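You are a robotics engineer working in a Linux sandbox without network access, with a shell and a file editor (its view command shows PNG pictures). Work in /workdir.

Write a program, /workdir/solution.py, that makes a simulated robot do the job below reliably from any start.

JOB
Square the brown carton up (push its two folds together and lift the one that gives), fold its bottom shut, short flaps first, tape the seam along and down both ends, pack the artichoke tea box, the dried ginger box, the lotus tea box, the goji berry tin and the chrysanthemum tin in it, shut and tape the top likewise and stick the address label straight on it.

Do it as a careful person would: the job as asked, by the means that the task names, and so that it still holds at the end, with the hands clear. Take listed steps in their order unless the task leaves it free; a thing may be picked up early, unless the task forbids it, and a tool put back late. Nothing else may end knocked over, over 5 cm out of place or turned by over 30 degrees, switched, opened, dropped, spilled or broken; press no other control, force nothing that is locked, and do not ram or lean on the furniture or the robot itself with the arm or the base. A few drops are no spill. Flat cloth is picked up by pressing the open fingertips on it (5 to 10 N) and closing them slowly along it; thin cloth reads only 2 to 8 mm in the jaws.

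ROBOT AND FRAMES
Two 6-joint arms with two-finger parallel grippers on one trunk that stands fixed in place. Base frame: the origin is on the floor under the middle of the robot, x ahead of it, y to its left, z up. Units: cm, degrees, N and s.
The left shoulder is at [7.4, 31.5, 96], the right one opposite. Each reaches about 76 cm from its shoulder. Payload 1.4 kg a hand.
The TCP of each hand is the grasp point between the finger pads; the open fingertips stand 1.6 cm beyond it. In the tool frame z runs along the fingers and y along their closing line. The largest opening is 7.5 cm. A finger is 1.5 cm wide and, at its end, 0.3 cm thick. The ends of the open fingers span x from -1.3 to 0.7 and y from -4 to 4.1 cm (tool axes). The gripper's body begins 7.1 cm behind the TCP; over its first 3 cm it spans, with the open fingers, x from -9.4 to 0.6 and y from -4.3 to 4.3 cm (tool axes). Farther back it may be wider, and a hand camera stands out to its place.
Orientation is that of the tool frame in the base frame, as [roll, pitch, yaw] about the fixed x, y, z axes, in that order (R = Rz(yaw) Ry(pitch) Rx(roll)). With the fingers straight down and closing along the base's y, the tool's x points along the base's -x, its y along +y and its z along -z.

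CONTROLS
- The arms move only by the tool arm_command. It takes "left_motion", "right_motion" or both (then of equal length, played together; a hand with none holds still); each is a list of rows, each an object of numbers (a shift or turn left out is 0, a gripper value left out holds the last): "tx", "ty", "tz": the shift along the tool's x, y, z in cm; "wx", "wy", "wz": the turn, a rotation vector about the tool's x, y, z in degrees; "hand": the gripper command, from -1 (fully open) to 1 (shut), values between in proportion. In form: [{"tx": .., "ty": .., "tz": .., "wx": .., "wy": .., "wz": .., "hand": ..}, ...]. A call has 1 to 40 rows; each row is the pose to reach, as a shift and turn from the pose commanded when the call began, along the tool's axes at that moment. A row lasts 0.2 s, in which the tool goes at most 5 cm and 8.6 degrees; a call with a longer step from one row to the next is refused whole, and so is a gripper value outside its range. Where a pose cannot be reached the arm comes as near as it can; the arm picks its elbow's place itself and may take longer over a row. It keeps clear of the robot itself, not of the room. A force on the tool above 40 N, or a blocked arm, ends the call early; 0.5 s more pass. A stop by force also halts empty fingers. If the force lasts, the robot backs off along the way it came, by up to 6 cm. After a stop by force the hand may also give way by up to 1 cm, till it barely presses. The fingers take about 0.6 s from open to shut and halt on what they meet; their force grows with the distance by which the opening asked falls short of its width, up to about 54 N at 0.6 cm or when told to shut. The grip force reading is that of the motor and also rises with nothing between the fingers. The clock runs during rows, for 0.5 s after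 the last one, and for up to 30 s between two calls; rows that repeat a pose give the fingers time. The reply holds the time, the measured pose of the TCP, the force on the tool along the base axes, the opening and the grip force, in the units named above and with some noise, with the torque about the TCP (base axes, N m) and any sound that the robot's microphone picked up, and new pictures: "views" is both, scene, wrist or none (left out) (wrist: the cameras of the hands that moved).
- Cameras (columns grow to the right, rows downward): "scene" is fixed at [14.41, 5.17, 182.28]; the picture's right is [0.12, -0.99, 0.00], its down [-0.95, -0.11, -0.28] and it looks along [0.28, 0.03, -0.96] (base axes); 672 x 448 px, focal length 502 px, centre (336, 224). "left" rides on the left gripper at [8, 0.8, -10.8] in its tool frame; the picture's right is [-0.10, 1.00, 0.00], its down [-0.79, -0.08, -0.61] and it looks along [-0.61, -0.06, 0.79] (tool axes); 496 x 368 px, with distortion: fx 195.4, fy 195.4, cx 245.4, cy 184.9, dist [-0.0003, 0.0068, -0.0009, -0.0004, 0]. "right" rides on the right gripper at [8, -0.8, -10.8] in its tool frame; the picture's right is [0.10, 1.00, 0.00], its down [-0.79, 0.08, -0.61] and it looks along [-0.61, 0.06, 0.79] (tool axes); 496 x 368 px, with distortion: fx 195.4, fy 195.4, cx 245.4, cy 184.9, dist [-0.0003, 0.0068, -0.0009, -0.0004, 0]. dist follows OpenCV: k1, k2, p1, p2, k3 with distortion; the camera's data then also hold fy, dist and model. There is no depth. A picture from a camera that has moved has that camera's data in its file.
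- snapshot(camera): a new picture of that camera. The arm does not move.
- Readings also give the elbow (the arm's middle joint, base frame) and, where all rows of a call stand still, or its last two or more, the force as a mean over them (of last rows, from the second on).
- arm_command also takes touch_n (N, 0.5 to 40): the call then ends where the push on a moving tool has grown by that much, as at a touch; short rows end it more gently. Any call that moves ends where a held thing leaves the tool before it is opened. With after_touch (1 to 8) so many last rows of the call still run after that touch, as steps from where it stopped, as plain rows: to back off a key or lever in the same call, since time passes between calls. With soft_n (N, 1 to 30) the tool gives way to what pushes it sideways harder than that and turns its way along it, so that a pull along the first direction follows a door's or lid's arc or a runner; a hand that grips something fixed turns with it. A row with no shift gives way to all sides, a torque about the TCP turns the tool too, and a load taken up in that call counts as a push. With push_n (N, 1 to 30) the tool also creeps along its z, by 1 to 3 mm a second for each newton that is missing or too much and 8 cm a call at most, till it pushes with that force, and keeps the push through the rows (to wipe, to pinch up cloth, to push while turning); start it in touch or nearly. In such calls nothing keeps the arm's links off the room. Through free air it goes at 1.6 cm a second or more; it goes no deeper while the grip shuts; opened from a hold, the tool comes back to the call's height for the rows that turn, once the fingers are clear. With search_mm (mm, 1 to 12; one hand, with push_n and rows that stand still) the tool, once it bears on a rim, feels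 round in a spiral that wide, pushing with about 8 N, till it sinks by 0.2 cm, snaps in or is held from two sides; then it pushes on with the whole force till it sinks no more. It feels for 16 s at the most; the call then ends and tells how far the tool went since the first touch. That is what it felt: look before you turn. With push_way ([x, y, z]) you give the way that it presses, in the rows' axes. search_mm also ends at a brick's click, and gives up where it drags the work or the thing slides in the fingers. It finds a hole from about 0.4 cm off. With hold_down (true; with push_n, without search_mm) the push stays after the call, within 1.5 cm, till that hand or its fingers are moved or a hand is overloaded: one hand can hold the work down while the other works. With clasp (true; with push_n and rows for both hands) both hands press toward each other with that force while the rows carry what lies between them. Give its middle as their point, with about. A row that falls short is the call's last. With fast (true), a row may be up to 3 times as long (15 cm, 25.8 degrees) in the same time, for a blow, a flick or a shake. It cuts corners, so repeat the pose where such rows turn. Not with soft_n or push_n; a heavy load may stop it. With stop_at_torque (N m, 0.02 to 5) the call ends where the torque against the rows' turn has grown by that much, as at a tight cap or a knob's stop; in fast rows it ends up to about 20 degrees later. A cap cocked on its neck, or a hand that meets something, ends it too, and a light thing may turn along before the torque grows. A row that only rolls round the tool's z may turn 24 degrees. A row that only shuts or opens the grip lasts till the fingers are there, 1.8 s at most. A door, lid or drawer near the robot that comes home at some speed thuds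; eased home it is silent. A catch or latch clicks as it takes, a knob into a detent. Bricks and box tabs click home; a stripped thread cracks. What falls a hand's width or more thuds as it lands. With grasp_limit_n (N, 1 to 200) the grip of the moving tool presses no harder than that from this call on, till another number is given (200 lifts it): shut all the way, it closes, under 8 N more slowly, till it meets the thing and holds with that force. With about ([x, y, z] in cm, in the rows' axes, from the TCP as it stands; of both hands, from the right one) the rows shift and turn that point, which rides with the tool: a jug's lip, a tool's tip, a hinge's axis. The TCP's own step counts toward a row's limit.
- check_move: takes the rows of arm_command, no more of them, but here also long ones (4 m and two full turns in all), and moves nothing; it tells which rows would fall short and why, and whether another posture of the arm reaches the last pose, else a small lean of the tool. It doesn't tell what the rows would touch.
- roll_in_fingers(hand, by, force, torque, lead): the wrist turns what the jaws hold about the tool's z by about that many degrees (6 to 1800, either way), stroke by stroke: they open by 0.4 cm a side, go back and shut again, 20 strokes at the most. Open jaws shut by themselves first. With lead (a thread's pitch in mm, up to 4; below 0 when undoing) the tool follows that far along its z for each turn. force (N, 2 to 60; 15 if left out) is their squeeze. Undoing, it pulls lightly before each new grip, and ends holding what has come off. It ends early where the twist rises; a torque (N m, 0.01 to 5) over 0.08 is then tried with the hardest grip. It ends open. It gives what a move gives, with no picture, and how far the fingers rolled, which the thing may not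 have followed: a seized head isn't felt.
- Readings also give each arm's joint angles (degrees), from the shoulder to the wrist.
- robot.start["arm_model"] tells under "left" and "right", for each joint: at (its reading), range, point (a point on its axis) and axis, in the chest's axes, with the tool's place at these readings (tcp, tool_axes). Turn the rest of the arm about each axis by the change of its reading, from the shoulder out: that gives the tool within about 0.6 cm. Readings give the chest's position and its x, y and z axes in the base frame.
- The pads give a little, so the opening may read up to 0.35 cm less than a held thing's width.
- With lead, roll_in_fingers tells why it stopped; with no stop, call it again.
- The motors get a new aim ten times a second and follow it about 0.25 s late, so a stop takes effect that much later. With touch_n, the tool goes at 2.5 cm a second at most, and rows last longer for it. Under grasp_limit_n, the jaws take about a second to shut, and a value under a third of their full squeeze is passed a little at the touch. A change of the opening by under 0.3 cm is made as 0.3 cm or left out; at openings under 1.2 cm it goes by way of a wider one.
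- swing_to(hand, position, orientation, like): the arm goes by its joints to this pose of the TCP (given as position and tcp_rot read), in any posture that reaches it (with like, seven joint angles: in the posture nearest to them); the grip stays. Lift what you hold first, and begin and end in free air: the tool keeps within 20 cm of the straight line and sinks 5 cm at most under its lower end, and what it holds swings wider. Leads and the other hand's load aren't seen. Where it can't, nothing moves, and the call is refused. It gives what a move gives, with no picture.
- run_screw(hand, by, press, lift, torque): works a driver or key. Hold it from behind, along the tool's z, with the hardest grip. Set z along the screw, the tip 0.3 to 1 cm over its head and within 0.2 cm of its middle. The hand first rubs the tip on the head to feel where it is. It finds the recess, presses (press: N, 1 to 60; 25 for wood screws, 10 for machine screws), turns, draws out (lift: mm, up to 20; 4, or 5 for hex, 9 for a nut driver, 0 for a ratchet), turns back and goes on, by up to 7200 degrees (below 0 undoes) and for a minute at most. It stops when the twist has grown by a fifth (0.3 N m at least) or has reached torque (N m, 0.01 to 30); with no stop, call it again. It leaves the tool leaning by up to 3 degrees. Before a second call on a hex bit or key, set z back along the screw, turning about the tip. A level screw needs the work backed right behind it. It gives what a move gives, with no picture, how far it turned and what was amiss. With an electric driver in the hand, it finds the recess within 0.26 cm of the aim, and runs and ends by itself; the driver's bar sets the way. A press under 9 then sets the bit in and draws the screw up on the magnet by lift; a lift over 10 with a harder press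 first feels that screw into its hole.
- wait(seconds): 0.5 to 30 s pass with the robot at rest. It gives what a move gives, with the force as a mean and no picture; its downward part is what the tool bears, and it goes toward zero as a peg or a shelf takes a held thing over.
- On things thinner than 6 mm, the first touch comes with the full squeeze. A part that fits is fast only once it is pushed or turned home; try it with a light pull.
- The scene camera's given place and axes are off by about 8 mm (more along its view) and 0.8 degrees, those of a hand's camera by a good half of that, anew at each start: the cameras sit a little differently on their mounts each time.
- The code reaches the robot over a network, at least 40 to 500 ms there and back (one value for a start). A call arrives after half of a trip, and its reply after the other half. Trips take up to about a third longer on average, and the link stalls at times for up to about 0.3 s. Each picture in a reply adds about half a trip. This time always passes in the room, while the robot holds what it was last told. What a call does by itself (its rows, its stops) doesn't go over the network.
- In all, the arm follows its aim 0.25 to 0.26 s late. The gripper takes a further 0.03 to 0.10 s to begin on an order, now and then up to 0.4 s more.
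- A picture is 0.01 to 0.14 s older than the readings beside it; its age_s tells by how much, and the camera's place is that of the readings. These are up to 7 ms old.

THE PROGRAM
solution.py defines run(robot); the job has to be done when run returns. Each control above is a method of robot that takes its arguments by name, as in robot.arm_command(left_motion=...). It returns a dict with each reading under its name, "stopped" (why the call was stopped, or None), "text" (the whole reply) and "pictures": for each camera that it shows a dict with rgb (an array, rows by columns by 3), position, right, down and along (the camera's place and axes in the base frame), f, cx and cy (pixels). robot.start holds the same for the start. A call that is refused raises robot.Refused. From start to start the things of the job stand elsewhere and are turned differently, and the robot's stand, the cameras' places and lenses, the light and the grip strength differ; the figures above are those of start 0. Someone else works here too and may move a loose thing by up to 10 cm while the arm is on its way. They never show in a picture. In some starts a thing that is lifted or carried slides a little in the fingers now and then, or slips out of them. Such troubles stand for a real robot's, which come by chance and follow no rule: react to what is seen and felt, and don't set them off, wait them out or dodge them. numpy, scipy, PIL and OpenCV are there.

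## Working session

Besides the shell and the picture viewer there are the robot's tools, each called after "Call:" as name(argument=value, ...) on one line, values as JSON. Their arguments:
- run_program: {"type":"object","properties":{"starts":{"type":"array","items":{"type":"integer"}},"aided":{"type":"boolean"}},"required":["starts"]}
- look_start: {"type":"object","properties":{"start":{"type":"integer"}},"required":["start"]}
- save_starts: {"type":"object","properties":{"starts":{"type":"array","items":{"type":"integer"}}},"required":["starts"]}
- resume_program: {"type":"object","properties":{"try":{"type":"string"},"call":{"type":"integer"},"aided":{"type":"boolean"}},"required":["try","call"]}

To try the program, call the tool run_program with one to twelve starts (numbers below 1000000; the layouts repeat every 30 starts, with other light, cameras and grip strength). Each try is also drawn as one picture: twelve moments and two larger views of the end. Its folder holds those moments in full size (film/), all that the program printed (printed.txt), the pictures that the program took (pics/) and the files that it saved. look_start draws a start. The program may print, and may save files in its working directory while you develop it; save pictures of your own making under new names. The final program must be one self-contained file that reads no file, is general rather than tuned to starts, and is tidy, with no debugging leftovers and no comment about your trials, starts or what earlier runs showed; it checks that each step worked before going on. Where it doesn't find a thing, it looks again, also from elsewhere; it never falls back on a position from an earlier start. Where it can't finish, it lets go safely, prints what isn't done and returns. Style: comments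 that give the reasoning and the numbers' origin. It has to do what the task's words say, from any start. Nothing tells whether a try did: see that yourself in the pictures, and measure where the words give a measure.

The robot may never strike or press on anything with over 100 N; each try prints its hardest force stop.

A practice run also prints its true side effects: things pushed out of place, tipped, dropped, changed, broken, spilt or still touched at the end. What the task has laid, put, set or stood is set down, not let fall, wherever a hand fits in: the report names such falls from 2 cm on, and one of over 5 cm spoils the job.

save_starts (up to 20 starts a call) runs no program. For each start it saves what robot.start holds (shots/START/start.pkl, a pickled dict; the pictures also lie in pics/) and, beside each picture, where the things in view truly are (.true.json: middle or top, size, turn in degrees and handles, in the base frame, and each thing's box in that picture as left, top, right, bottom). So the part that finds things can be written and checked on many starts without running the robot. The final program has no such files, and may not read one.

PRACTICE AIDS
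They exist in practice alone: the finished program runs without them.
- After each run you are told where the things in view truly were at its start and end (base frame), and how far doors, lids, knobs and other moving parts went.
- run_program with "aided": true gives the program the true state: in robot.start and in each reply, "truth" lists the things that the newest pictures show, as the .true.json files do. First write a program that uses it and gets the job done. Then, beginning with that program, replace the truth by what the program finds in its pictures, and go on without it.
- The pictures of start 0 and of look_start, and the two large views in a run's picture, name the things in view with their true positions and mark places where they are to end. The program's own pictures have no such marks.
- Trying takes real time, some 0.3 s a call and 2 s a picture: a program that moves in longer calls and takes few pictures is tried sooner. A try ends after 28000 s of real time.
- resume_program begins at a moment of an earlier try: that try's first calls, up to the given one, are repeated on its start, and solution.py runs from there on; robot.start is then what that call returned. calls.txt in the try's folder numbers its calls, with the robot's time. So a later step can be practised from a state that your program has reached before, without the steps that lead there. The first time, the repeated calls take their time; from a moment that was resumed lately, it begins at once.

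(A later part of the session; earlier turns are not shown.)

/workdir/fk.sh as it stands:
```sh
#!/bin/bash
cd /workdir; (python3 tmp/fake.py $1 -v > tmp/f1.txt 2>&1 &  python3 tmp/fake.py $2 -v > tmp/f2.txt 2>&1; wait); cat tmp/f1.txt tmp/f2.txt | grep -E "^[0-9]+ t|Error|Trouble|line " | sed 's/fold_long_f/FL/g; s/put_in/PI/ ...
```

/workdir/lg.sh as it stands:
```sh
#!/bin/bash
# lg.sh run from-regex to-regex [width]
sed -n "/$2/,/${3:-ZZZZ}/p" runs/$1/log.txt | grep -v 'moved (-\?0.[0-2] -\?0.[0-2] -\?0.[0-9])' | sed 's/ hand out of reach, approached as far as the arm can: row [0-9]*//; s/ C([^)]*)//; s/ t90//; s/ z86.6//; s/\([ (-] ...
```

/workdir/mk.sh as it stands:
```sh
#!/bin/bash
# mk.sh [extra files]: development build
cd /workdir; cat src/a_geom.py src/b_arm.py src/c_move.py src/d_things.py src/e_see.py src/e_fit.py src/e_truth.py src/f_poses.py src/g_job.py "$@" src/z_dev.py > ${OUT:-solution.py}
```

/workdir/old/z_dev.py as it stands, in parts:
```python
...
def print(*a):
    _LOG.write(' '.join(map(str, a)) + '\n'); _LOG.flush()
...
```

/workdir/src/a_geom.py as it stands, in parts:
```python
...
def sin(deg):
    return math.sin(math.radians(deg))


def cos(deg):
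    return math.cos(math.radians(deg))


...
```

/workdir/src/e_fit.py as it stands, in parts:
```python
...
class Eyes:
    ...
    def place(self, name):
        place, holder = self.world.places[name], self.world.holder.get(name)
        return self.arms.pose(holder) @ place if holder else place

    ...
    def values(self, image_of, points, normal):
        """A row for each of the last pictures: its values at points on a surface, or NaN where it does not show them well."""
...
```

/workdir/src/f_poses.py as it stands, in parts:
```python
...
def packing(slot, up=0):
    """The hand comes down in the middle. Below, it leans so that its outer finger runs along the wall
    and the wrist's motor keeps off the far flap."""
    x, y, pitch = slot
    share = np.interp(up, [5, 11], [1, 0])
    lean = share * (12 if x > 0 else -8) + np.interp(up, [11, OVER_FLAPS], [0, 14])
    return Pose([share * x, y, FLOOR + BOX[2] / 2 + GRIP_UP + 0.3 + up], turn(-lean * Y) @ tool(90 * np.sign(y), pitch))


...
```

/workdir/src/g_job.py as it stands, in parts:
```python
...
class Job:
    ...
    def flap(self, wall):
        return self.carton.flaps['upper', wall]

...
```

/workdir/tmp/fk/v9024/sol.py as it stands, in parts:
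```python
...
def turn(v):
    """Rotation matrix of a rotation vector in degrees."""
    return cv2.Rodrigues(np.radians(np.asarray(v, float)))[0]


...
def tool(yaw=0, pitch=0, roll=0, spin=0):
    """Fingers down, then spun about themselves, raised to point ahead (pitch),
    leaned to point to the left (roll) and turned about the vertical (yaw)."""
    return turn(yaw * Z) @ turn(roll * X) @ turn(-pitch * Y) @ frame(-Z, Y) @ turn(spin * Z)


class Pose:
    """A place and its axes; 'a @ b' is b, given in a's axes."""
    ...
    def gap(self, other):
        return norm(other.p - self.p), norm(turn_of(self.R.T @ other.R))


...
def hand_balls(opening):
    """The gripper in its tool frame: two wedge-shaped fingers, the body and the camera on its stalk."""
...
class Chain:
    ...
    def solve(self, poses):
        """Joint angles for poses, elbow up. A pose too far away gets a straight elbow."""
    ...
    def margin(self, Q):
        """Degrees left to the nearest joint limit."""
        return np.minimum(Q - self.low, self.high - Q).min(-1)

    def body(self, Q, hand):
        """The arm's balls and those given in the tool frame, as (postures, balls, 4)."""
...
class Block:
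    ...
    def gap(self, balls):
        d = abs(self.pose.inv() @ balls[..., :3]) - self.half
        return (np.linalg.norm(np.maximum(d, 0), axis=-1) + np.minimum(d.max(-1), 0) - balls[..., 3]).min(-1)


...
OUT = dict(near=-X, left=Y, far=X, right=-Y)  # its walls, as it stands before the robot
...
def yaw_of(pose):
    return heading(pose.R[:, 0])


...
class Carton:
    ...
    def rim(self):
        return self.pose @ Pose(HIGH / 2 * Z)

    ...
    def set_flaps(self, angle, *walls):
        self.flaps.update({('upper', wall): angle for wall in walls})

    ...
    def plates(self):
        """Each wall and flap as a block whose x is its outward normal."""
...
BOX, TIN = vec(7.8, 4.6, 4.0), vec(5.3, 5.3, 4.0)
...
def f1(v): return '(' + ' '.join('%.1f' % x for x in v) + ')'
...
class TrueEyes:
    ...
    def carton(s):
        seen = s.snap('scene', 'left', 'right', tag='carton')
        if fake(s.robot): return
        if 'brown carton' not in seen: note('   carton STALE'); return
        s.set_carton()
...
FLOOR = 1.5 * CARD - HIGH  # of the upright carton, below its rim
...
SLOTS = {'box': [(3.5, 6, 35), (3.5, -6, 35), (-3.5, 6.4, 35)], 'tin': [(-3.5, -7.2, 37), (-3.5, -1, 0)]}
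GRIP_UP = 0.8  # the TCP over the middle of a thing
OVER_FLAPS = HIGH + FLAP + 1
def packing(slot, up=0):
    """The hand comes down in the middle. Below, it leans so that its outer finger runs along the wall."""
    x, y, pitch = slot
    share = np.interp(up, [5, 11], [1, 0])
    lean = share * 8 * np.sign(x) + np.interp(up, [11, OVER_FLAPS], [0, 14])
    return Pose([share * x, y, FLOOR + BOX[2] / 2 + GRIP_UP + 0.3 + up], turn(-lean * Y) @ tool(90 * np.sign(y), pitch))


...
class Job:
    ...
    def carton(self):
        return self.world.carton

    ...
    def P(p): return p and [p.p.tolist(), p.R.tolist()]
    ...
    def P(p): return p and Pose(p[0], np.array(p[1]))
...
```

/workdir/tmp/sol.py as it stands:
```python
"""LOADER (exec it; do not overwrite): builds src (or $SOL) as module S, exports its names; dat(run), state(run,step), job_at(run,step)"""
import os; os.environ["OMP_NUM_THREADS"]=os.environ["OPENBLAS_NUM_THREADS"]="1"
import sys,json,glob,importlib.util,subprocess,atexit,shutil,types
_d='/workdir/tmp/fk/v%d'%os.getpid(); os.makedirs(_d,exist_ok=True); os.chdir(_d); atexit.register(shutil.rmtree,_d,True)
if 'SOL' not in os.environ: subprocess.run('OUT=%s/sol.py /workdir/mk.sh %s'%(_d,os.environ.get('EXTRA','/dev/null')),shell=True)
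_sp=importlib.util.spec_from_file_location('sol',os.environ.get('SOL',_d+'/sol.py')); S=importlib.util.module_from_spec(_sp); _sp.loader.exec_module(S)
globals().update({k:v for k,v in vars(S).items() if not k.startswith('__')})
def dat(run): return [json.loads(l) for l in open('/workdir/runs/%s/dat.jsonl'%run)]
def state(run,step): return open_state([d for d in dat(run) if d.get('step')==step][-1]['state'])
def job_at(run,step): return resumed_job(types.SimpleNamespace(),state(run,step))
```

```bash
cd /workdir; cat > tmp/q1.py <<'E'
exec(open('/workdir/tmp/sol.py').read())
lab=['up']*4+['fore']*6+['w3']*2+['w4']*2
for run in '055_start123 055_start141 059_start154 059_start156 059_start157 059_start173 055_start144 059_start158 055_start133 055_start134 055_start146 059_start161 059_start155'.split():
    j=job_at(run,7); c=j.carton; ch=j.arms.chain['left']; o=[]
    for slot in SLOTS['box']+SLOTS['tin']:
        B=ch.body(ch.solve([c.rim@packing(slot,-0.4)]),hand_balls(4.6))[0]
        g=[(pl.gap(B[None,i:i+1])[0],lab[i]+str(i),k[1] if isinstance(k,tuple) else k) for k,pl in c.plates().items() for i in range(4,14)]
        m=min(g); o.append('%4.1f %s %s'%m)
    q=ch.solve([c.rim@packing(SLOTS['box'][0],-0.4)])[0]
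    print(run[-3:],f1([*c.place.p[:2],yaw_of(c.place)]),[round(j.flap(w)) for w in OUT],'|'.join(o),q.round())
E
python3 tmp/q1.py; ./lg.sh 059_start173 "== 7" "== 8" | cut -c1-220
```

```text
123 (39.1 3.7 -29.4) [2, 4, -5, -2] -0.7 w310 far| 0.4 w310 far|-0.1 w310 far| 0.1 w310 far| 0.1 w310 far [ 38.  45.  92.  37. 126. 101.]
141 (37.1 6.9 -24.5) [-1, 2, -5, 3] -0.8 w310 far| 0.7 w310 far| 0.1 w310 far| 0.3 w310 far| 0.3 w310 far [ 36.  39. 103.  34. 127. 105.]
154 (39.2 2.5 -22.2) [-1, 4, -3, 0] -1.2 w310 far| 0.9 w310 far| 0.1 w310 far| 0.3 w310 far| 0.5 w310 far [ 40.  48.  87.  46. 127. 111.]
156 (39.0 2.1 -21.9) [0, -2, -3, 3] -1.2 w310 far| 0.9 w310 far| 0.1 w310 far| 0.2 w310 right| 0.5 w310 far [ 40.  48.  86.  47. 127. 112.]
157 (37.0 2.5 -25.5) [-2, 4, -4, 0] -1.1 w310 far| 0.8 w310 far| 0.1 w310 far| 0.3 w310 far| 0.5 w310 far [ 41.  45.  93.  42. 127. 110.]
173 (40.1 2.5 -31.3) [1, 1, 2, -1] -1.2 w310 far|-0.1 w310 far|-0.9 w310 far|-0.7 w310 far|-0.8 w310 far [ 39.  48.  87.  38. 126.  99.]
144 (41.6 0.7 -34.4) [0, 3, -4, 0] -0.6 w310 far| 0.1 w310 far|-0.2 w310 far|-0.0 w310 far|-0.1 w310 far [ 39.  52.  80.  40. 126.  96.]
158 (42.7 3.4 -31.8) [-1, 3, -5, -1] -0.5 w310 far| 0.1 w310 far|-0.1 w310 far| 0.1 w310 far|-0.1 w310 far [ 36.  50.  83.  38. 126.  95.]
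133 (37.5 7.9 -25.0) [-1, 1, -7, 1] -0.5 w310 far| 0.7 w310 far| 0.3 w310 far| 0.5 w310 far| 0.4 w310 far [ 35.  39. 104.  32. 126. 102.]
134 (42.4 3.5 -32.4) [0, 3, -4, 1] -0.5 w310 far| 0.0 w310 far|-0.2 w310 far|-0.0 w310 far|-0.1 w310 far [ 36.  50.  84.  37. 126.  94.]
146 (41.0 0.6 -33.0) [-1, 0, -4, 2] -0.7 w310 far| 0.2 w310 far|-0.2 w310 far|-0.0 w310 far|-0.1 w310 far [ 40.  52.  80.  41. 126.  98.]
161 (41.3 5.6 -31.1) [-1, 3, -3, 0] -0.5 w310 far|-0.1 w310 far|-0.3 w310 far|-0.1 w310 far|-0.3 w310 far [ 35.  46.  92.  33. 126.  94.]
155 (39.3 8.7 -26.4) [-1, 4, -5, -2] -0.6 w310 far| 0.2 w310 far|-0.1 w310 far| 0.1 w310 far|-0.0 w310 far [ 32.  40. 103.  30. 126.  97.]
== 7 packing: call 250, clock 383, cpu 64.0
grasp lotus tea box [180   0] ease .4
254  see lotus  q0.87/51  (46.4 29.8 76.8 89.2) D(-1.2 .6 .0 .8)
255 round |l(.1 .2 .3) w7.23 D(-1.0 .4 .1) (-10.1 26.5 2.8) y31 t0 ftf=-5
257  see lotus  q0.93/52  (46.5 29.8 76.8 89.7) D(-1.3 .6 .0 .3)
260 grip |l(.0 .0 .1) w4.50 D(-1.0 .4 .1) (-10.1 26.5 2.8) y30 t0 ftf=-5
265  see carton q0.71/202  (40.1 2.6 -30.6) sh91 f[3,3,-4,-4] D(-1.0 .3 -.4) ftf=-5
266 in |l(-.1 0 .3) w4.50 D(-1.0 .3 -.4) (2.3 5.9 8.3) y1 t12 ftf=-5
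267 set |l(.3 -.1 .5) w4.50 D(-1.0 .3 -.4) (2.7 5.9 3.3) y1 t13 ftf=-6
   >> 268 stopped in row 1 (left hand): the arm was blocked (hand on something outside); the commanded pose is now the measured one the left forearm leant on something, u
271  see lotus  q0.83/19 1/3 (46.3 5.8 76.7 59.4) D(-.8 .4 .0 2.6)
271 out |l(-.3 .1 -.3) w5.41 D(-.7 .4 -1.5) (2.8 5.8 2.7) y2 t0 ftf=-5
== 8 packing: call 272, clock 415, cpu 68.2
```

```bash
cd /workdir; cat > tmp/q1.py <<'E'
exec(open('/workdir/tmp/sol.py').read())
J=[job_at(run,7) for run in '055_start141 059_start154 059_start157 059_start173 055_start144 055_start134 059_start155 055_start137'.split()]
for j in J: j.carton.set_flaps(0,'left','right'); j.carton.set_flaps(-3,'far','near')
def pk(x,y,pitch,lean,up,yaw=0):
    share=np.interp(up,[5,11],[1,0]); lean=share*lean+np.interp(up,[11,OVER_FLAPS],[0,14])
    return Pose([share*x,y,FLOOR+BOX[2]/2+GRIP_UP+.3+up],turn(share*yaw*Z)@turn(-lean*Y)@tool(90*np.sign(y),pitch))
def ev(x,y,pitch,lean,yaw=0):
    A=[];H=[];M=[];who=[]
    for j in J:
        c=j.carton; ch=j.arms.chain['left']; Q=ch.solve([c.rim@pk(x,y,pitch,lean,up,yaw) for up in (-.4,2.5,5,8,11)])
        B=ch.body(Q,hand_balls(5.4)); P=c.plates()
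        A.append(min(pl.gap(B[:,4:14]).min() for pl in P.values()))
        g=[(pl.gap(B[:,14:]).min(),str(k)) for k,pl in P.items() if k[0]!='lower']; H.append(min(g)); M.append(ch.margin(Q).min())
    return '%s arm %.1f..%.1f hand %.1f %s margin %.0f'%((x,y,pitch,lean,yaw),min(A),max(A),*min(H),min(M))
for a in [(3.5,6,35,12),(3.5,6,35,15),(3.5,6,35,18),(3.5,6,30,12),(3.5,6,40,12),(3.5,5,30,12),(3.5,5,30,15),(3.5,5,35,15),(3,6,35,15),(3.5,6,35,12,-4),(3.5,6,35,15,-4),(3.5,6,35,15,4),(3.5,-6,35,12),(3.5,-6,35,15),(-3.5,6.4,35,-8),(-3.5,6.4,35,-6),(-3.5,-.3,0,-8),(-3.5,-7.2,37,-8)]: print(ev(*a))
E
python3 tmp/q1.py
```

```text
(3.5, 6, 35, 12, 0) arm -1.2..-0.6 hand 0.4 far margin 7
(3.5, 6, 35, 15, 0) arm -0.4..0.1 hand 0.4 far margin 6
(3.5, 6, 35, 18, 0) arm 0.4..0.8 hand 0.4 far margin 6
(3.5, 6, 30, 12, 0) arm -0.6..-0.0 hand -0.3 ('upper', 'left') margin 10
(3.5, 6, 40, 12, 0) arm -1.7..-1.2 hand 0.2 right margin 3
(3.5, 5, 30, 12, 0) arm -0.7..-0.1 hand 0.1 right margin 9
(3.5, 5, 30, 15, 0) arm 0.0..0.6 hand 0.1 right margin 8
(3.5, 5, 35, 15, 0) arm -0.4..0.0 hand -0.4 right margin 5
(3, 6, 35, 15, 0) arm 0.0..0.5 hand 0.6 right margin 6
(3.5, 6, 35, 12, -4) arm -0.7..-0.0 hand 0.3 ('upper', 'left') margin 7
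(3.5, 6, 35, 15, -4) arm 0.1..0.7 hand 0.2 ('upper', 'left') margin 7
(3.5, 6, 35, 15, 4) arm -1.0..-0.5 hand 0.5 far margin 1
(3.5, -6, 35, 12, 0) arm -0.1..0.9 hand 0.4 far margin 21
(3.5, -6, 35, 15, 0) arm 0.6..1.5 hand 0.4 far margin 21
(-3.5, 6.4, 35, -8, 0) arm -0.4..0.1 hand 0.1 ('upper', 'near') margin 8
(-3.5, 6.4, 35, -6, 0) arm 0.2..0.6 hand -0.3 ('upper', 'near') margin 7
(-3.5, -0.3, 0, -8, 0) arm -0.2..0.2 hand -0.5 ('upper', 'near') margin 14
(-3.5, -7.2, 37, -8, 0) arm -0.3..0.4 hand -0.2 ('upper', 'right') margin 22
```

```bash
cd /workdir; cat > tmp/q4.py <<'E'
import sys,re,glob,numpy as np
A={}
for r in sorted(f for g in sys.argv[1:] for f in glob.glob('/workdir/runs/'+g)):
    L=open(r+'/log.txt').read(); cnt={'box':0,'tin':0}
    for m in re.finditer(r'== \d+ packing.*?(?=== )',L,re.S):
        name=re.findall(r'grasp (.*?) \[',m[0])
        if not name: continue
        kind=name[-1][-3:]; key=kind+str(cnt[kind]); cnt[kind]+=1; row=[]
        for tag in ('in','set','out'):
            x=re.findall(r'\d+ %s \|l\((\S+) (\S+) (\S+)\).*?D\((\S+) (\S+) (\S+)\) t\S+ \((\S+) (\S+) (\S+)\) y(\S+) t(\S+)'%tag,m[0])
            if x:
                v=np.array(x[-1],float); a=np.radians(v[5]); d=v[6:8]-v[3:5]
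                row+=[np.cos(a)*d[0]+np.sin(a)*d[1],-np.sin(a)*d[0]+np.cos(a)*d[1],v[8],v[10]]
        if len(row)==12: A.setdefault(key,[]).append(row)
np.set_printoptions(suppress=True,linewidth=200,precision=1)
for k,v in sorted(A.items()):
    v=np.array(v)[:,4:]; print(k,len(v),'set/out x y z tilt\n  med',np.median(v,0),'\n  min',v.min(0),'\n  max',v.max(0))
E
python3 tmp/q4.py '05[59]_*'
```

```text
box0 23 set/out x y z tilt
  med [ 3.7  5.7  3.2 12.   3.1  5.7  2.7  0. ] 
  min [3.4 5.1 3.1 9.  2.5 5.1 2.7 0. ] 
  max [ 4.   6.   4.2 15.   3.4  6.   2.9  2. ]
box1 23 set/out x y z tilt
  med [ 3.6 -6.   3.2 12.   3.3 -6.1  2.7  0. ] 
  min [ 3.1 -6.4  3.1 11.   3.  -6.4  2.7  0. ] 
  max [ 3.9 -5.2  3.2 13.   3.5 -5.2  2.8  1. ]
box2 23 set/out x y z tilt
  med [-3.3  6.   3.1  9.  -3.1  5.9  2.7  0. ] 
  min [-3.6  5.1  3.   6.  -3.5  5.3  2.7  0. ] 
  max [-3.1  7.2  5.4 63.  -2.9  6.5  4.6 90. ]
tin0 23 set/out x y z tilt
  med [-3.1 -0.7  2.9  7.  -3.  -0.8  2.4  0. ] 
  min [-3.2 -1.2  2.6  6.  -3.1 -1.2  2.4  0. ] 
  max [-2.9 -0.2  3.2  8.  -2.9 -0.2  2.6  1. ]
tin1 23 set/out x y z tilt
  med [-3.  -6.8  3.   7.  -2.7 -6.8  2.7  0. ] 
  min [-3.1 -7.1  3.   6.  -3.  -7.3  2.7  0. ] 
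  max [-2.8 -6.3  3.3  7.  -2.6 -6.3  2.8  1. ]
```

```bash
cd /workdir; sed -i 's/lean = share \* (12 if x > 0 else -8)/lean = share * (16 if x > 0 else -8)/' src/f_poses.py; cat tmp/x.py; ./mk.sh tmp/x.py; time ./fk.sh 7:9 19:21 220 2>&1 | tail -30 | cut -c1-260
```

```text
LIMIT=1300
7 t774 E 0.2 0.7 0.8 1.0 1.4 0.8 1.0 G 4.2, 4.9 0.7 2.0 1.0 2.2 1.6 4.2, 4.9 2.6 approachT:r.24x84x5=0.2 PF:l.11x11x6=-0.1 PF:r.24x84x5=0.2 PF:r.11x8x0=-0.4 PF:r.12x12x8=-0.7 overbend:l.11x11x6=-0.1 overbend:l.5x5x4=0.1 
8 t789 E 2.9 3.0 0.8 1.0 1.9 0.8 1.0 G 4.4, 6.0 0.5 1.8 1.0 1.9 1.8 4.4, 6.0 5.9 run_gun:arms=0.9 brace:arms=0.9 reach_for:l.11x11x6=0.0 approachT:l.j4=3.8 reach_forT:l.j4=3.8 PI:l.5x5x4=-0.4 stick_label:arms=2.3
19 t775 E 2.7 3.0 0.8 1.0 1.8 0.8 1.0 G 4.7, 6.2 0.8 1.7 1.0 2.0 1.7 4.7, 6.2 2.9 run_gun:arms=0.9 brace:arms=0.9 reach_for:l.11x11x6=0.3 reach_for:l.8x5x4=0.4 approachT:l.j4=3.8 PI:l.5x5x4=-0.3 stick_label:arms=2.3
20 t791 E 2.1 1.8 0.8 1.0 1.9 0.8 1.0 G 5.2, 5.4 0.7 2.0 0.9 2.1 1.5 5.2, 5.4 5.1 run_gun:arms=0.9 brace:arms=0.9 reach_for:l.11x11x6=0.2 reach_for:l.8x5x4=0.4 reach_forT:l.j4=3.7 approachT:l.j4=3.8 PI:l.5x5x4=-0.3 stick
real	0m18.181s
user	0m34.575s
sys	0m0.605s
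```

```bash
cd /workdir; cat fk.sh; cmp solution.py <(cat solution.py) && grep -c "one_call" solution.py
```

```text
#!/bin/bash
cd /workdir; (python3 tmp/fake.py $1 -v > tmp/f1.txt 2>&1 &  python3 tmp/fake.py $2 -v > tmp/f2.txt 2>&1; wait); cat tmp/f1.txt tmp/f2.txt | grep -E "^[0-9]+ t|Error|Trouble|line " | sed 's/fold_long_f/FL/g; s/put_in/PI/g; s/put_gun_bac/PG/g; s/push_folds/PF/g; s/ [A-Za-z]*:arms=[2-9][.0-9]*//g; s/ PI:l.\(10x10x6\|8x5x4\)=0[.0-9]*//g' | cut -c1-${3:-250}
3
```

Call:
run_program(starts=[189,190,182,180,195,196,198,199,200,205,187,203], aided=true)

```text
start 189: the program ran to its end; ended at 953 s after 618 calls; force stops 0; side effects: none; picture: runs/060_start189/film.png
truly, at the start (base frame, cm): brown carton middle [42.3, -1.0, 74.2], turned -78.0 degrees; artichoke tea box middle [65.0, 31.5, 76.8], turned -90.0 degrees; brown carton inside top [38.0, -1.9, 81.8], turned -78.0 degrees; dried ginger box middle [57.6, 31.5, 76.8], turned -90.0 degrees; lotus tea box middle [50.2, 31.5, 76.8], turned -90.0 degrees; goji berry tin middle [62.8, 20.7, 76.8], turned -90.0 degrees; chrysanthemum tin middle [52.8, 20.7, 76.8], turned -90.0 degrees; address label middle [55.1, -32.7, 81.5], turned -81.0 degrees; red tape gun middle [39.3, 29.0, 76.9], turned -90.0 degrees; brown carton left bottom flap middle [33.3, 0.7, 74.8], turned to 0.0 degrees (shut 90.0, open 0.0); brown carton left wall middle [41.6, 2.5, 74.8], turned to 2.0 degrees (shut 90.0, open 0.0); brown carton right bottom flap middle [37.8, -20.8, 74.4], turned to -0.0 degrees (shut 90.0, open 0.0); herb order board middle [57.8, 26.5, 74.4], turned -90.0 degrees; brown carton left top flap middle [49.9, 4.2, 74.8], turned to 0.0 degrees (shut 90.0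, open 0.0); brown carton front bottom flap middle [33.6, -2.8, 74.2], turned to 0.0 degrees (shut 90.0, open 0.0); brown carton back bottom flap middle [36.7, -17.5, 75.1], turned to 0.0 degrees (shut 90.0, open 0.0)
truly, at the end (base frame, cm): brown carton middle [48.4, -2.8, 79.2], turned -118.0 degrees; address label middle [44.5, -0.3, 84.5], turned -27.0 degrees; red tape gun middle [39.6, 29.4, 76.9], turned -89.0 degrees; brown carton right wall middle [36.6, -8.8, 79.2], turned to 92.4 degrees (shut 90.0, open 0.0); brown carton right top flap middle [38.5, -5.5, 83.9], turned to 90.0 degrees (shut 90.0, open 0.0); brown carton left top flap middle [45.1, 7.7, 83.9], turned to 90.0 degrees (shut 90.0, open 0.0); brown carton back top flap middle [38.5, 3.2, 84.3], turned to 90.2 degrees (shut 90.0, open 0.0); brown carton back wall middle [35.1, 4.9, 79.2], turned to 87.6 degrees (shut 90.0, open 0.0); brown carton left wall middle [47.0, 11.0, 79.2], turned to 92.4 degrees (shut 90.0, open 0.0); label feeder middle [57.7, -32.3, 77.7], turned -81.0 degrees; herb order board middle [57.8, 26.5, 74.4], turned -90.0 degrees; brown carton front top flap middle [45.1, -1.0, 84.3], turned to 90.3 degrees (shut 90.0, open 0.0)
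truly, parts that move: brown carton left bottom flap turns from 90 (shut) to 0 (open) degrees: 0 at the start, 0 to 130 on the way, 89.7 at the end; brown carton left wall turns from 90 (shut) to 0 (open) degrees: 2 at the start, 2 to 104.2 on the way, 92.4 at the end; brown carton right bottom flap turns from 90 (shut) to 0 (open) degrees: -0 at the start, -1.2 to 132.5 on the way, 89.7 at the end; brown carton left top flap turns from 90 (shut) to 0 (open) degrees: 0 at the start, -3.6 to 100.5 on the way, 90 at the end; brown carton front bottom flap turns from 90 (shut) to 0 (open) degrees: 0 at the start, -1.5 to 90.3 on the way, 90 at the end; brown carton back bottom flap turns from 90 (shut) to 0 (open) degrees: 0 at the start, -21 to 90.3 on the way, 90 at the end; brown carton back wall turns from 90 (shut) to 0 (open) degrees: 178 at the start, 45 to 178 on the way, 87.6 at the end; brown carton back top flap turns from 90 (shut) to 0 (open) degrees: 0 at the start, -0.8 to 90.3 on the way, 90.2 at the end

start 190: the program ran to its end; ended at 844 s after 503 calls; force stops 0; side effects: none; picture: runs/060_start190/film.png
truly, at the start (base frame, cm): brown carton middle [46.8, 6.0, 74.2], turned -90.0 degrees; artichoke tea box middle [65.0, 36.5, 76.8], turned -90.0 degrees; brown carton inside top [42.3, 6.0, 81.8], turned -90.0 degrees; dried ginger box middle [57.6, 36.5, 76.8], turned -90.0 degrees; lotus tea box middle [50.2, 36.5, 76.8], turned -90.0 degrees; goji berry tin middle [62.8, 25.7, 76.8], turned -90.0 degrees; chrysanthemum tin middle [52.8, 25.7, 76.8], turned -90.0 degrees; address label middle [57.7, -26.5, 81.5], turned -90.0 degrees; brown carton front bottom flap middle [37.9, 6.0, 74.2], turned to 0.0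 degrees (shut 90.0, open 0.0); brown carton back bottom flap middle [37.9, -9.0, 75.1], turned to 0.0 degrees (shut 90.0, open 0.0); brown carton left bottom flap middle [38.3, 9.5, 74.8], turned to 0.0 degrees (shut 90.0, open 0.0); brown carton back wall middle [46.8, -9.0, 75.1], turned to 178.0 degrees (shut 90.0, open 0.0); brown carton left wall middle [46.8, 9.5, 74.8], turned to 2.0 degrees (shut 90.0, open 0.0); brown carton front top flap middle [55.7, 6.0, 74.2], turned to 0.0 degrees (shut 90.0, open 0.0); brown carton back top flap middle [55.7, -9.0, 75.1], turned to 0.0 degrees (shut 90.0, open 0.0); brown carton left top flap middle [55.3, 9.5, 74.8], turned to 0.0 degrees (shut 90.0, open 0.0)
truly, at the end (base frame, cm): brown carton middle [50.7, 1.1, 79.2], turned -120.0 degrees; address label middle [46.9, 3.4, 84.5], turned -30.0 degrees; red tape gun middle [39.6, 34.5, 76.9], turned -89.0 degrees; brown carton back top flap middle [41.0, 7.5, 84.3], turned to 90.2 degrees (shut 90.0, open 0.0); brown carton back wall middle [37.7, 9.4, 79.2], turned to 87.7 degrees (shut 90.0, open 0.0); brown carton left top flap middle [47.8, 11.7, 83.9], turned to 90.0 degrees (shut 90.0, open 0.0); brown carton left wall middle [49.8, 14.9, 79.2], turned to 92.3 degrees (shut 90.0, open 0.0); brown carton right wall middle [38.5, -4.4, 79.2], turned to 92.3 degrees (shut 90.0, open 0.0); brown carton right top flap middle [40.6, -1.2, 83.9], turned to 90.0 degrees (shut 90.0, open 0.0); herb order board middle [57.8, 31.5, 74.4], turned -90.0 degrees; label feeder middle [60.3, -26.5, 77.7], turned -90.0 degrees; brown carton front top flap middle [47.4, 3.0, 84.3], turned to 90.3 degrees (shut 90.0, open 0.0)
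truly, parts that move: brown carton front bottom flap turns from 90 (shut) to 0 (open) degrees: 0 at the start, -0.4 to 90.3 on the way, 90 at the end; brown carton back bottom flap turns from 90 (shut) to 0 (open) degrees: 0 at the start, -18.9 to 90.3 on the way, 90 at the end; brown carton left bottom flap turns from 90 (shut) to 0 (open) degrees: 0 at the start, 0 to 125.3 on the way, 89.7 at the end; brown carton back wall turns from 90 (shut) to 0 (open) degrees: 178 at the start, 45 to 178 on the way, 87.7 at the end; brown carton left wall turns from 90 (shut) to 0 (open) degrees: 2 at the start, 2 to 135 on the way, 92.3 at the end; brown carton front top flap turns from 90 (shut) to 0 (open) degrees: 0 at the start, -16.4 to 90.3 on the way, 90.3 at the end; brown carton back top flap turns from 90 (shut) to 0 (open) degrees: 0 at the start, -1.3 to 90.3 on the way, 90.2 at the end; brown carton left top flap turns from 90 (shut) to 0 (open) degrees: 0 at the start, -2.9 to 125.1 on the way, 90 at the end

start 182: the program ran to its end; ended at 819 s after 475 calls; force stops 0; side effects: none; picture: runs/060_start182/film.png
truly, at the start (base frame, cm): brown carton middle [41.8, 1.0, 74.2], turned -90.0 degrees; artichoke tea box middle [49.6, 37.0, 76.8], turned -5.0 degrees; brown carton inside top [37.3, 1.0, 81.8], turned -90.0 degrees; dried ginger box middle [49.0, 29.6, 76.8], turned -5.0 degrees; lotus tea box middle [48.4, 22.2, 76.8], turned -5.0 degrees; goji berry tin middle [60.2, 33.9, 76.8], turned -5.0 degrees; chrysanthemum tin middle [59.4, 23.9, 76.8], turned -5.0 degrees; address label middle [52.7, -31.5, 81.5], turned -90.0 degrees; brown carton right bottom flap middle [33.3, -17.5, 74.4], turned to -0.0 degrees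 (shut 90.0, open 0.0); label feeder middle [55.3, -31.5, 77.7], turned -90.0 degrees; brown carton right wall middle [41.8, -17.5, 74.4], turned to 2.0 degrees (shut 90.0, open 0.0); brown carton back bottom flap middle [32.9, -14.0, 75.1], turned to 0.0 degrees (shut 90.0, open 0.0); red tape gun middle [34.3, 29.0, 76.9], turned -90.0 degrees; brown carton back wall middle [41.8, -14.0, 75.1], turned to 178.0 degrees (shut 90.0, open 0.0); brown carton back top flap middle [50.7, -14.0, 75.1], turned to 0.0 degrees (shut 90.0, open 0.0); water cooler cool paddle middle [59.4, 59.5, 80.1], turned to -0.0 degrees (shut 0.0, open 22.0)
truly, at the end (base frame, cm): brown carton middle [47.4, -1.3, 79.2], turned -121.0 degrees; address label middle [43.5, 1.4, 84.5], turned -32.0 degrees; red tape gun middle [35.5, 29.5, 76.9], turned -89.0 degrees; brown carton left top flap middle [44.6, 9.0, 83.9], turned to 90.0 degrees (shut 90.0, open 0.0); brown carton back top flap middle [37.5, 4.7, 84.3], turned to 90.2 degrees (shut 90.0, open 0.0); brown carton left wall middle [46.5, 12.3, 79.2], turned to 89.9 degrees (shut 90.0, open 0.0); brown carton back wall middle [34.2, 6.6, 79.2], turned to 90.1 degrees (shut 90.0, open 0.0); herb order board middle [54.0, 29.4, 74.4], turned -5.0 degrees; label feeder middle [55.3, -31.6, 77.7], turned -90.0 degrees; brown carton right wall middle [35.0, -6.9, 79.2], turned to 89.9 degrees (shut 90.0, open 0.0); brown carton right top flap middle [37.0, -3.6, 83.9], turned to 90.0 degrees (shut 90.0, open 0.0); brown carton front top flap middle [44.1, 0.7, 84.3], turned to 90.3 degrees (shut 90.0, open 0.0); water cooler cool paddle middle [59.4, 59.5, 80.1], turned to -0.0 degrees (shut 0.0, open 22.0)
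truly, parts that move: brown carton right bottom flap turns from 90 (shut) to 0 (open) degrees: -0 at the start, -0 to 132.7 on the way, 89.7 at the end; brown carton right wall turns from 90 (shut) to 0 (open) degrees: 2 at the start, 2 to 135 on the way, 89.9 at the end; brown carton back bottom flap turns from 90 (shut) to 0 (open) degrees: 0 at the start, -21.7 to 90.3 on the way, 90 at the end; brown carton back wall turns from 90 (shut) to 0 (open) degrees: 178 at the start, 45 to 178 on the way, 90.1 at the end; brown carton back top flap turns from 90 (shut) to 0 (open) degrees: 0 at the start, -0.7 to 90.3 on the way, 90.2 at the end; water cooler cool paddle turns from 0 (shut) to 22 (open) degrees: -0 at the start, -0 to -0 on the way, -0 at the end; brown carton left bottom flap turns from 90 (shut) to 0 (open) degrees: 0 at the start, 0 to 130.3 on the way, 89.7 at the end; brown carton left wall turns from 90 (shut) to 0 (open) degrees: 2 at the start, 2 to 135 on the way, 89.9 at the end

start 180: the program ran to its end; ended at 856 s after 481 calls; force stops 0; side effects: none; picture: runs/060_start180/film.png
truly, at the start (base frame, cm): brown carton middle [44.8, 3.5, 74.2], turned -79.0 degrees; artichoke tea box middle [65.2, 36.1, 76.8], turned -91.0 degrees; brown carton inside top [40.4, 2.6, 81.8], turned -79.0 degrees; dried ginger box middle [57.9, 36.2, 76.8], turned -91.0 degrees; lotus tea box middle [50.5, 36.3, 76.8], turned -91.0 degrees; goji berry tin middle [62.9, 25.4, 76.8], turned -91.0 degrees; chrysanthemum tin middle [52.9, 25.5, 76.8], turned -91.0 degrees; address label middle [55.8, -31.3, 81.5], turned -77.0 degrees; brown carton front bottom flap middle [36.1, 1.7, 74.2], turned to 0.0 degrees (shut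 90.0, open 0.0); brown carton left bottom flap middle [35.8, 5.2, 74.8], turned to 0.0 degrees (shut 90.0, open 0.0); brown carton back bottom flap middle [39.0, -13.0, 75.1], turned to 0.0 degrees (shut 90.0, open 0.0); brown carton left wall middle [44.1, 6.9, 74.8], turned to 2.0 degrees (shut 90.0, open 0.0); brown carton back wall middle [47.7, -11.2, 75.1], turned to 178.0 degrees (shut 90.0, open 0.0); brown carton left top flap middle [52.4, 8.6, 74.8], turned to 0.0 degrees (shut 90.0, open 0.0); brown carton front top flap middle [53.5, 5.2, 74.2], turned to 0.0 degrees (shut 90.0, open 0.0); brown carton back top flap middle [56.5, -9.5, 75.1], turned to 0.0 degrees (shut 90.0, open 0.0)
truly, at the end (base frame, cm): brown carton middle [47.3, -3.1, 79.2], turned -127.0 degrees; address label middle [43.6, 0.1, 84.5], turned -37.0 degrees; red tape gun middle [39.7, 34.3, 76.9], turned -90.0 degrees; brown carton right wall middle [34.6, -7.2, 79.2], turned to 92.2 degrees (shut 90.0, open 0.0); brown carton back top flap middle [38.4, 4.3, 84.3], turned to 90.2 degrees (shut 90.0, open 0.0); brown carton back wall middle [35.4, 6.6, 79.2], turned to 87.8 degrees (shut 90.0, open 0.0); brown carton right top flap middle [37.0, -4.2, 83.9], turned to 90.0 degrees (shut 90.0, open 0.0); brown carton left top flap middle [45.6, 7.7, 83.9], turned to 90.0 degrees (shut 90.0, open 0.0); brown carton left wall middle [48.1, 10.7, 79.2], turned to 92.2 degrees (shut 90.0, open 0.0); label feeder middle [58.3, -30.7, 77.7], turned -77.0 degrees; herb order board middle [58.0, 31.2, 74.4], turned -91.0 degrees; brown carton front top flap middle [44.2, -0.8, 84.3], turned to 90.3 degrees (shut 90.0, open 0.0)
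truly, parts that move: brown carton front bottom flap turns from 90 (shut) to 0 (open) degrees: 0 at the start, 0 to 90.3 on the way, 90 at the end; brown carton left bottom flap turns from 90 (shut) to 0 (open) degrees: 0 at the start, 0 to 125.6 on the way, 89.7 at the end; brown carton back bottom flap turns from 90 (shut) to 0 (open) degrees: 0 at the start, -21.1 to 90.3 on the way, 90 at the end; brown carton left wall turns from 90 (shut) to 0 (open) degrees: 2 at the start, 2 to 119.3 on the way, 92.2 at the end; brown carton back wall turns from 90 (shut) to 0 (open) degrees: 178 at the start, 45 to 178 on the way, 87.8 at the end; brown carton left top flap turns from 90 (shut) to 0 (open) degrees: 0 at the start, -3.1 to 127.1 on the way, 90 at the end; brown carton front top flap turns from 90 (shut) to 0 (open) degrees: 0 at the start, -18.5 to 90.3 on the way, 90.3 at the end; brown carton back top flap turns from 90 (shut) to 0 (open) degrees: 0 at the start, -1 to 90.3 on the way, 90.2 at the end

start 195: the program ran to its end; ended at 812 s after 472 calls; force stops 0; side effects: none; picture: runs/060_start195/film.png
truly, at the start (base frame, cm): brown carton middle [39.7, 0.4, 74.2], turned -84.0 degrees; artichoke tea box middle [60.0, 31.5, 76.8], turned -90.0 degrees; brown carton inside top [35.2, -0.1, 81.8], turned -84.0 degrees; dried ginger box middle [52.6, 31.5, 76.8], turned -90.0 degrees; lotus tea box middle [45.2, 31.5, 76.8], turned -90.0 degrees; goji berry tin middle [57.8, 20.7, 76.8], turned -90.0 degrees; chrysanthemum tin middle [47.8, 20.7, 76.8], turned -90.0 degrees; address label middle [47.9, -36.7, 81.5], turned -66.0 degrees; label feeder middle [50.2, -35.7, 77.7], turned -66.0 degrees; brown carton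 right bottom flap middle [33.2, -18.9, 74.4], turned to -0.0 degrees (shut 90.0, open 0.0); brown carton back bottom flap middle [32.4, -15.5, 75.1], turned to 0.0 degrees (shut 90.0, open 0.0); brown carton right wall middle [41.6, -18.1, 74.4], turned to 2.0 degrees (shut 90.0, open 0.0); water cooler cool paddle middle [59.4, 59.5, 80.1], turned to -0.0 degrees (shut 0.0, open 22.0); brown carton back wall middle [41.3, -14.5, 75.1], turned to 178.0 degrees (shut 90.0, open 0.0); red tape gun middle [34.4, 29.2, 76.9], turned -90.0 degrees; brown carton back top flap middle [50.1, -13.6, 75.1], turned to 0.0 degrees (shut 90.0, open 0.0)
truly, at the end (base frame, cm): brown carton middle [46.5, -1.6, 79.2], turned -119.0 degrees; address label middle [42.5, 1.0, 84.5], turned -29.0 degrees; red tape gun middle [35.2, 29.7, 76.9], turned -88.0 degrees; label feeder middle [50.2, -35.7, 77.7], turned -66.0 degrees; brown carton left top flap middle [43.3, 8.9, 83.9], turned to 90.0 degrees (shut 90.0, open 0.0); brown carton back top flap middle [36.7, 4.5, 84.3], turned to 90.2 degrees (shut 90.0, open 0.0); brown carton left wall middle [45.3, 12.2, 79.2], turned to 92.4 degrees (shut 90.0, open 0.0); brown carton back wall middle [33.3, 6.4, 79.2], turned to 87.6 degrees (shut 90.0, open 0.0); brown carton right wall middle [34.5, -7.4, 79.2], turned to 92.4 degrees (shut 90.0, open 0.0); herb order board middle [52.8, 26.5, 74.4], turned -90.0 degrees; brown carton right top flap middle [36.5, -4.2, 83.9], turned to 90.0 degrees (shut 90.0, open 0.0); brown carton front top flap middle [43.1, 0.2, 84.3], turned to 90.3 degrees (shut 90.0, open 0.0)
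truly, parts that move: brown carton right bottom flap turns from 90 (shut) to 0 (open) degrees: -0 at the start, -0 to 131 on the way, 89.7 at the end; brown carton back bottom flap turns from 90 (shut) to 0 (open) degrees: 0 at the start, -21.4 to 90.3 on the way, 90 at the end; brown carton right wall turns from 90 (shut) to 0 (open) degrees: 2 at the start, 2 to 135 on the way, 92.4 at the end; water cooler cool paddle turns from 0 (shut) to 22 (open) degrees: -0 at the start, -0 to -0 on the way, -0 at the end; brown carton back wall turns from 90 (shut) to 0 (open) degrees: 178 at the start, 45 to 178 on the way, 87.6 at the end; brown carton back top flap turns from 90 (shut) to 0 (open) degrees: 0 at the start, -0.4 to 90.3 on the way, 90.2 at the end; brown carton left wall turns from 90 (shut) to 0 (open) degrees: 2 at the start, 2 to 120.2 on the way, 92.4 at the end; brown carton left top flap turns from 90 (shut) to 0 (open) degrees: 0 at the start, -4.2 to 130.5 on the way, 90 at the end

start 196: the program ran to its end; ended at 764 s after 472 calls; force stops 0; side effects: none; picture: runs/060_start196/film.png
truly, at the start (base frame, cm): brown carton middle [46.8, 11.0, 74.2], turned -90.0 degrees; artichoke tea box middle [65.0, 41.5, 76.8], turned -90.0 degrees; brown carton inside top [42.3, 11.0, 81.8], turned -90.0 degrees; dried ginger box middle [57.6, 41.5, 76.8], turned -90.0 degrees; lotus tea box middle [50.2, 41.5, 76.8], turned -90.0 degrees; goji berry tin middle [62.8, 30.7, 76.8], turned -90.0 degrees; chrysanthemum tin middle [52.8, 30.7, 76.8], turned -90.0 degrees; address label middle [57.7, -21.5, 81.5], turned -90.0 degrees; brown carton back bottom flap middle [37.9, -4.0, 75.1], turned to 0.0 degrees (shut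 90.0, open 0.0); brown carton right bottom flap middle [38.3, -7.5, 74.4], turned to -0.0 degrees (shut 90.0, open 0.0); brown carton front bottom flap middle [37.9, 11.0, 74.2], turned to 0.0 degrees (shut 90.0, open 0.0); brown carton left bottom flap middle [38.3, 14.5, 74.8], turned to 0.0 degrees (shut 90.0, open 0.0); red tape gun middle [39.3, 39.0, 76.9], turned -90.0 degrees; brown carton back wall middle [46.8, -4.0, 75.1], turned to 178.0 degrees (shut 90.0, open 0.0); brown carton right wall middle [46.8, -7.5, 74.4], turned to 2.0 degrees (shut 90.0, open 0.0); brown carton left wall middle [46.8, 14.5, 74.8], turned to 2.0 degrees (shut 90.0, open 0.0)
truly, at the end (base frame, cm): brown carton middle [48.4, 0.4, 79.2], turned -122.0 degrees; address label middle [44.8, 3.1, 84.5], turned -33.0 degrees; red tape gun middle [39.6, 39.5, 76.9], turned -90.0 degrees; brown carton back top flap middle [38.9, 7.1, 84.3], turned to 90.2 degrees (shut 90.0, open 0.0); brown carton left top flap middle [45.8, 11.1, 83.9], turned to 90.0 degrees (shut 90.0, open 0.0); brown carton back wall middle [35.7, 9.1, 79.2], turned to 87.6 degrees (shut 90.0, open 0.0); brown carton left wall middle [48.0, 14.2, 79.2], turned to 92.4 degrees (shut 90.0, open 0.0); brown carton right wall middle [36.1, -4.7, 79.2], turned to 92.4 degrees (shut 90.0, open 0.0); brown carton right top flap middle [38.2, -1.5, 83.9], turned to 90.0 degrees (shut 90.0, open 0.0); herb order board middle [57.8, 36.5, 74.4], turned -90.0 degrees; brown carton front top flap middle [45.1, 2.4, 84.3], turned to 90.3 degrees (shut 90.0, open 0.0); label feeder middle [60.3, -21.5, 77.7], turned -90.0 degrees
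truly, parts that move: brown carton back bottom flap turns from 90 (shut) to 0 (open) degrees: 0 at the start, -21.3 to 90.3 on the way, 90 at the end; brown carton right bottom flap turns from 90 (shut) to 0 (open) degrees: -0 at the start, -1.9 to 133.1 on the way, 89.7 at the end; brown carton front bottom flap turns from 90 (shut) to 0 (open) degrees: 0 at the start, -1.7 to 90.3 on the way, 90 at the end; brown carton left bottom flap turns from 90 (shut) to 0 (open) degrees: 0 at the start, 0 to 131 on the way, 89.7 at the end; brown carton back wall turns from 90 (shut) to 0 (open) degrees: 178 at the start, 45 to 178 on the way, 87.6 at the end; brown carton right wall turns from 90 (shut) to 0 (open) degrees: 2 at the start, 2 to 135 on the way, 92.4 at the end; brown carton left wall turns from 90 (shut) to 0 (open) degrees: 2 at the start, 2 to 113.4 on the way, 92.4 at the end; brown carton left top flap turns from 90 (shut) to 0 (open) degrees: 0 at the start, -3.9 to 124.9 on the way, 90 at the end

start 198: the program ran to its end; ended at 801 s after 492 calls; force stops 0; side effects: none; picture: runs/060_start198/film.png
truly, at the start (base frame, cm): brown carton middle [48.4, -0.9, 74.2], turned -85.0 degrees; artichoke tea box middle [70.0, 31.5, 76.8], turned -90.0 degrees; brown carton inside top [44.0, -1.3, 81.8], turned -85.0 degrees; dried ginger box middle [62.6, 31.5, 76.8], turned -90.0 degrees; lotus tea box middle [55.2, 31.5, 76.8], turned -90.0 degrees; goji berry tin middle [67.8, 20.7, 76.8], turned -90.0 degrees; chrysanthemum tin middle [57.8, 20.7, 76.8], turned -90.0 degrees; address label middle [56.6, -35.2, 81.5], turned -116.0 degrees; red tape gun middle [44.3, 29.0, 76.9], turned -90.0 degrees; brown carton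 left bottom flap middle [39.7, 1.8, 74.8], turned to 0.0 degrees (shut 90.0, open 0.0); brown carton left wall middle [48.1, 2.6, 74.8], turned to 2.0 degrees (shut 90.0, open 0.0); brown carton right bottom flap middle [41.6, -20.1, 74.4], turned to -0.0 degrees (shut 90.0, open 0.0); brown carton front bottom flap middle [39.6, -1.7, 74.2], turned to 0.0 degrees (shut 90.0, open 0.0); brown carton back bottom flap middle [40.9, -16.6, 75.1], turned to 0.0 degrees (shut 90.0, open 0.0); label feeder middle [58.9, -36.3, 77.7], turned -116.0 degrees; herb order board middle [62.8, 26.5, 74.4], turned -90.0 degrees
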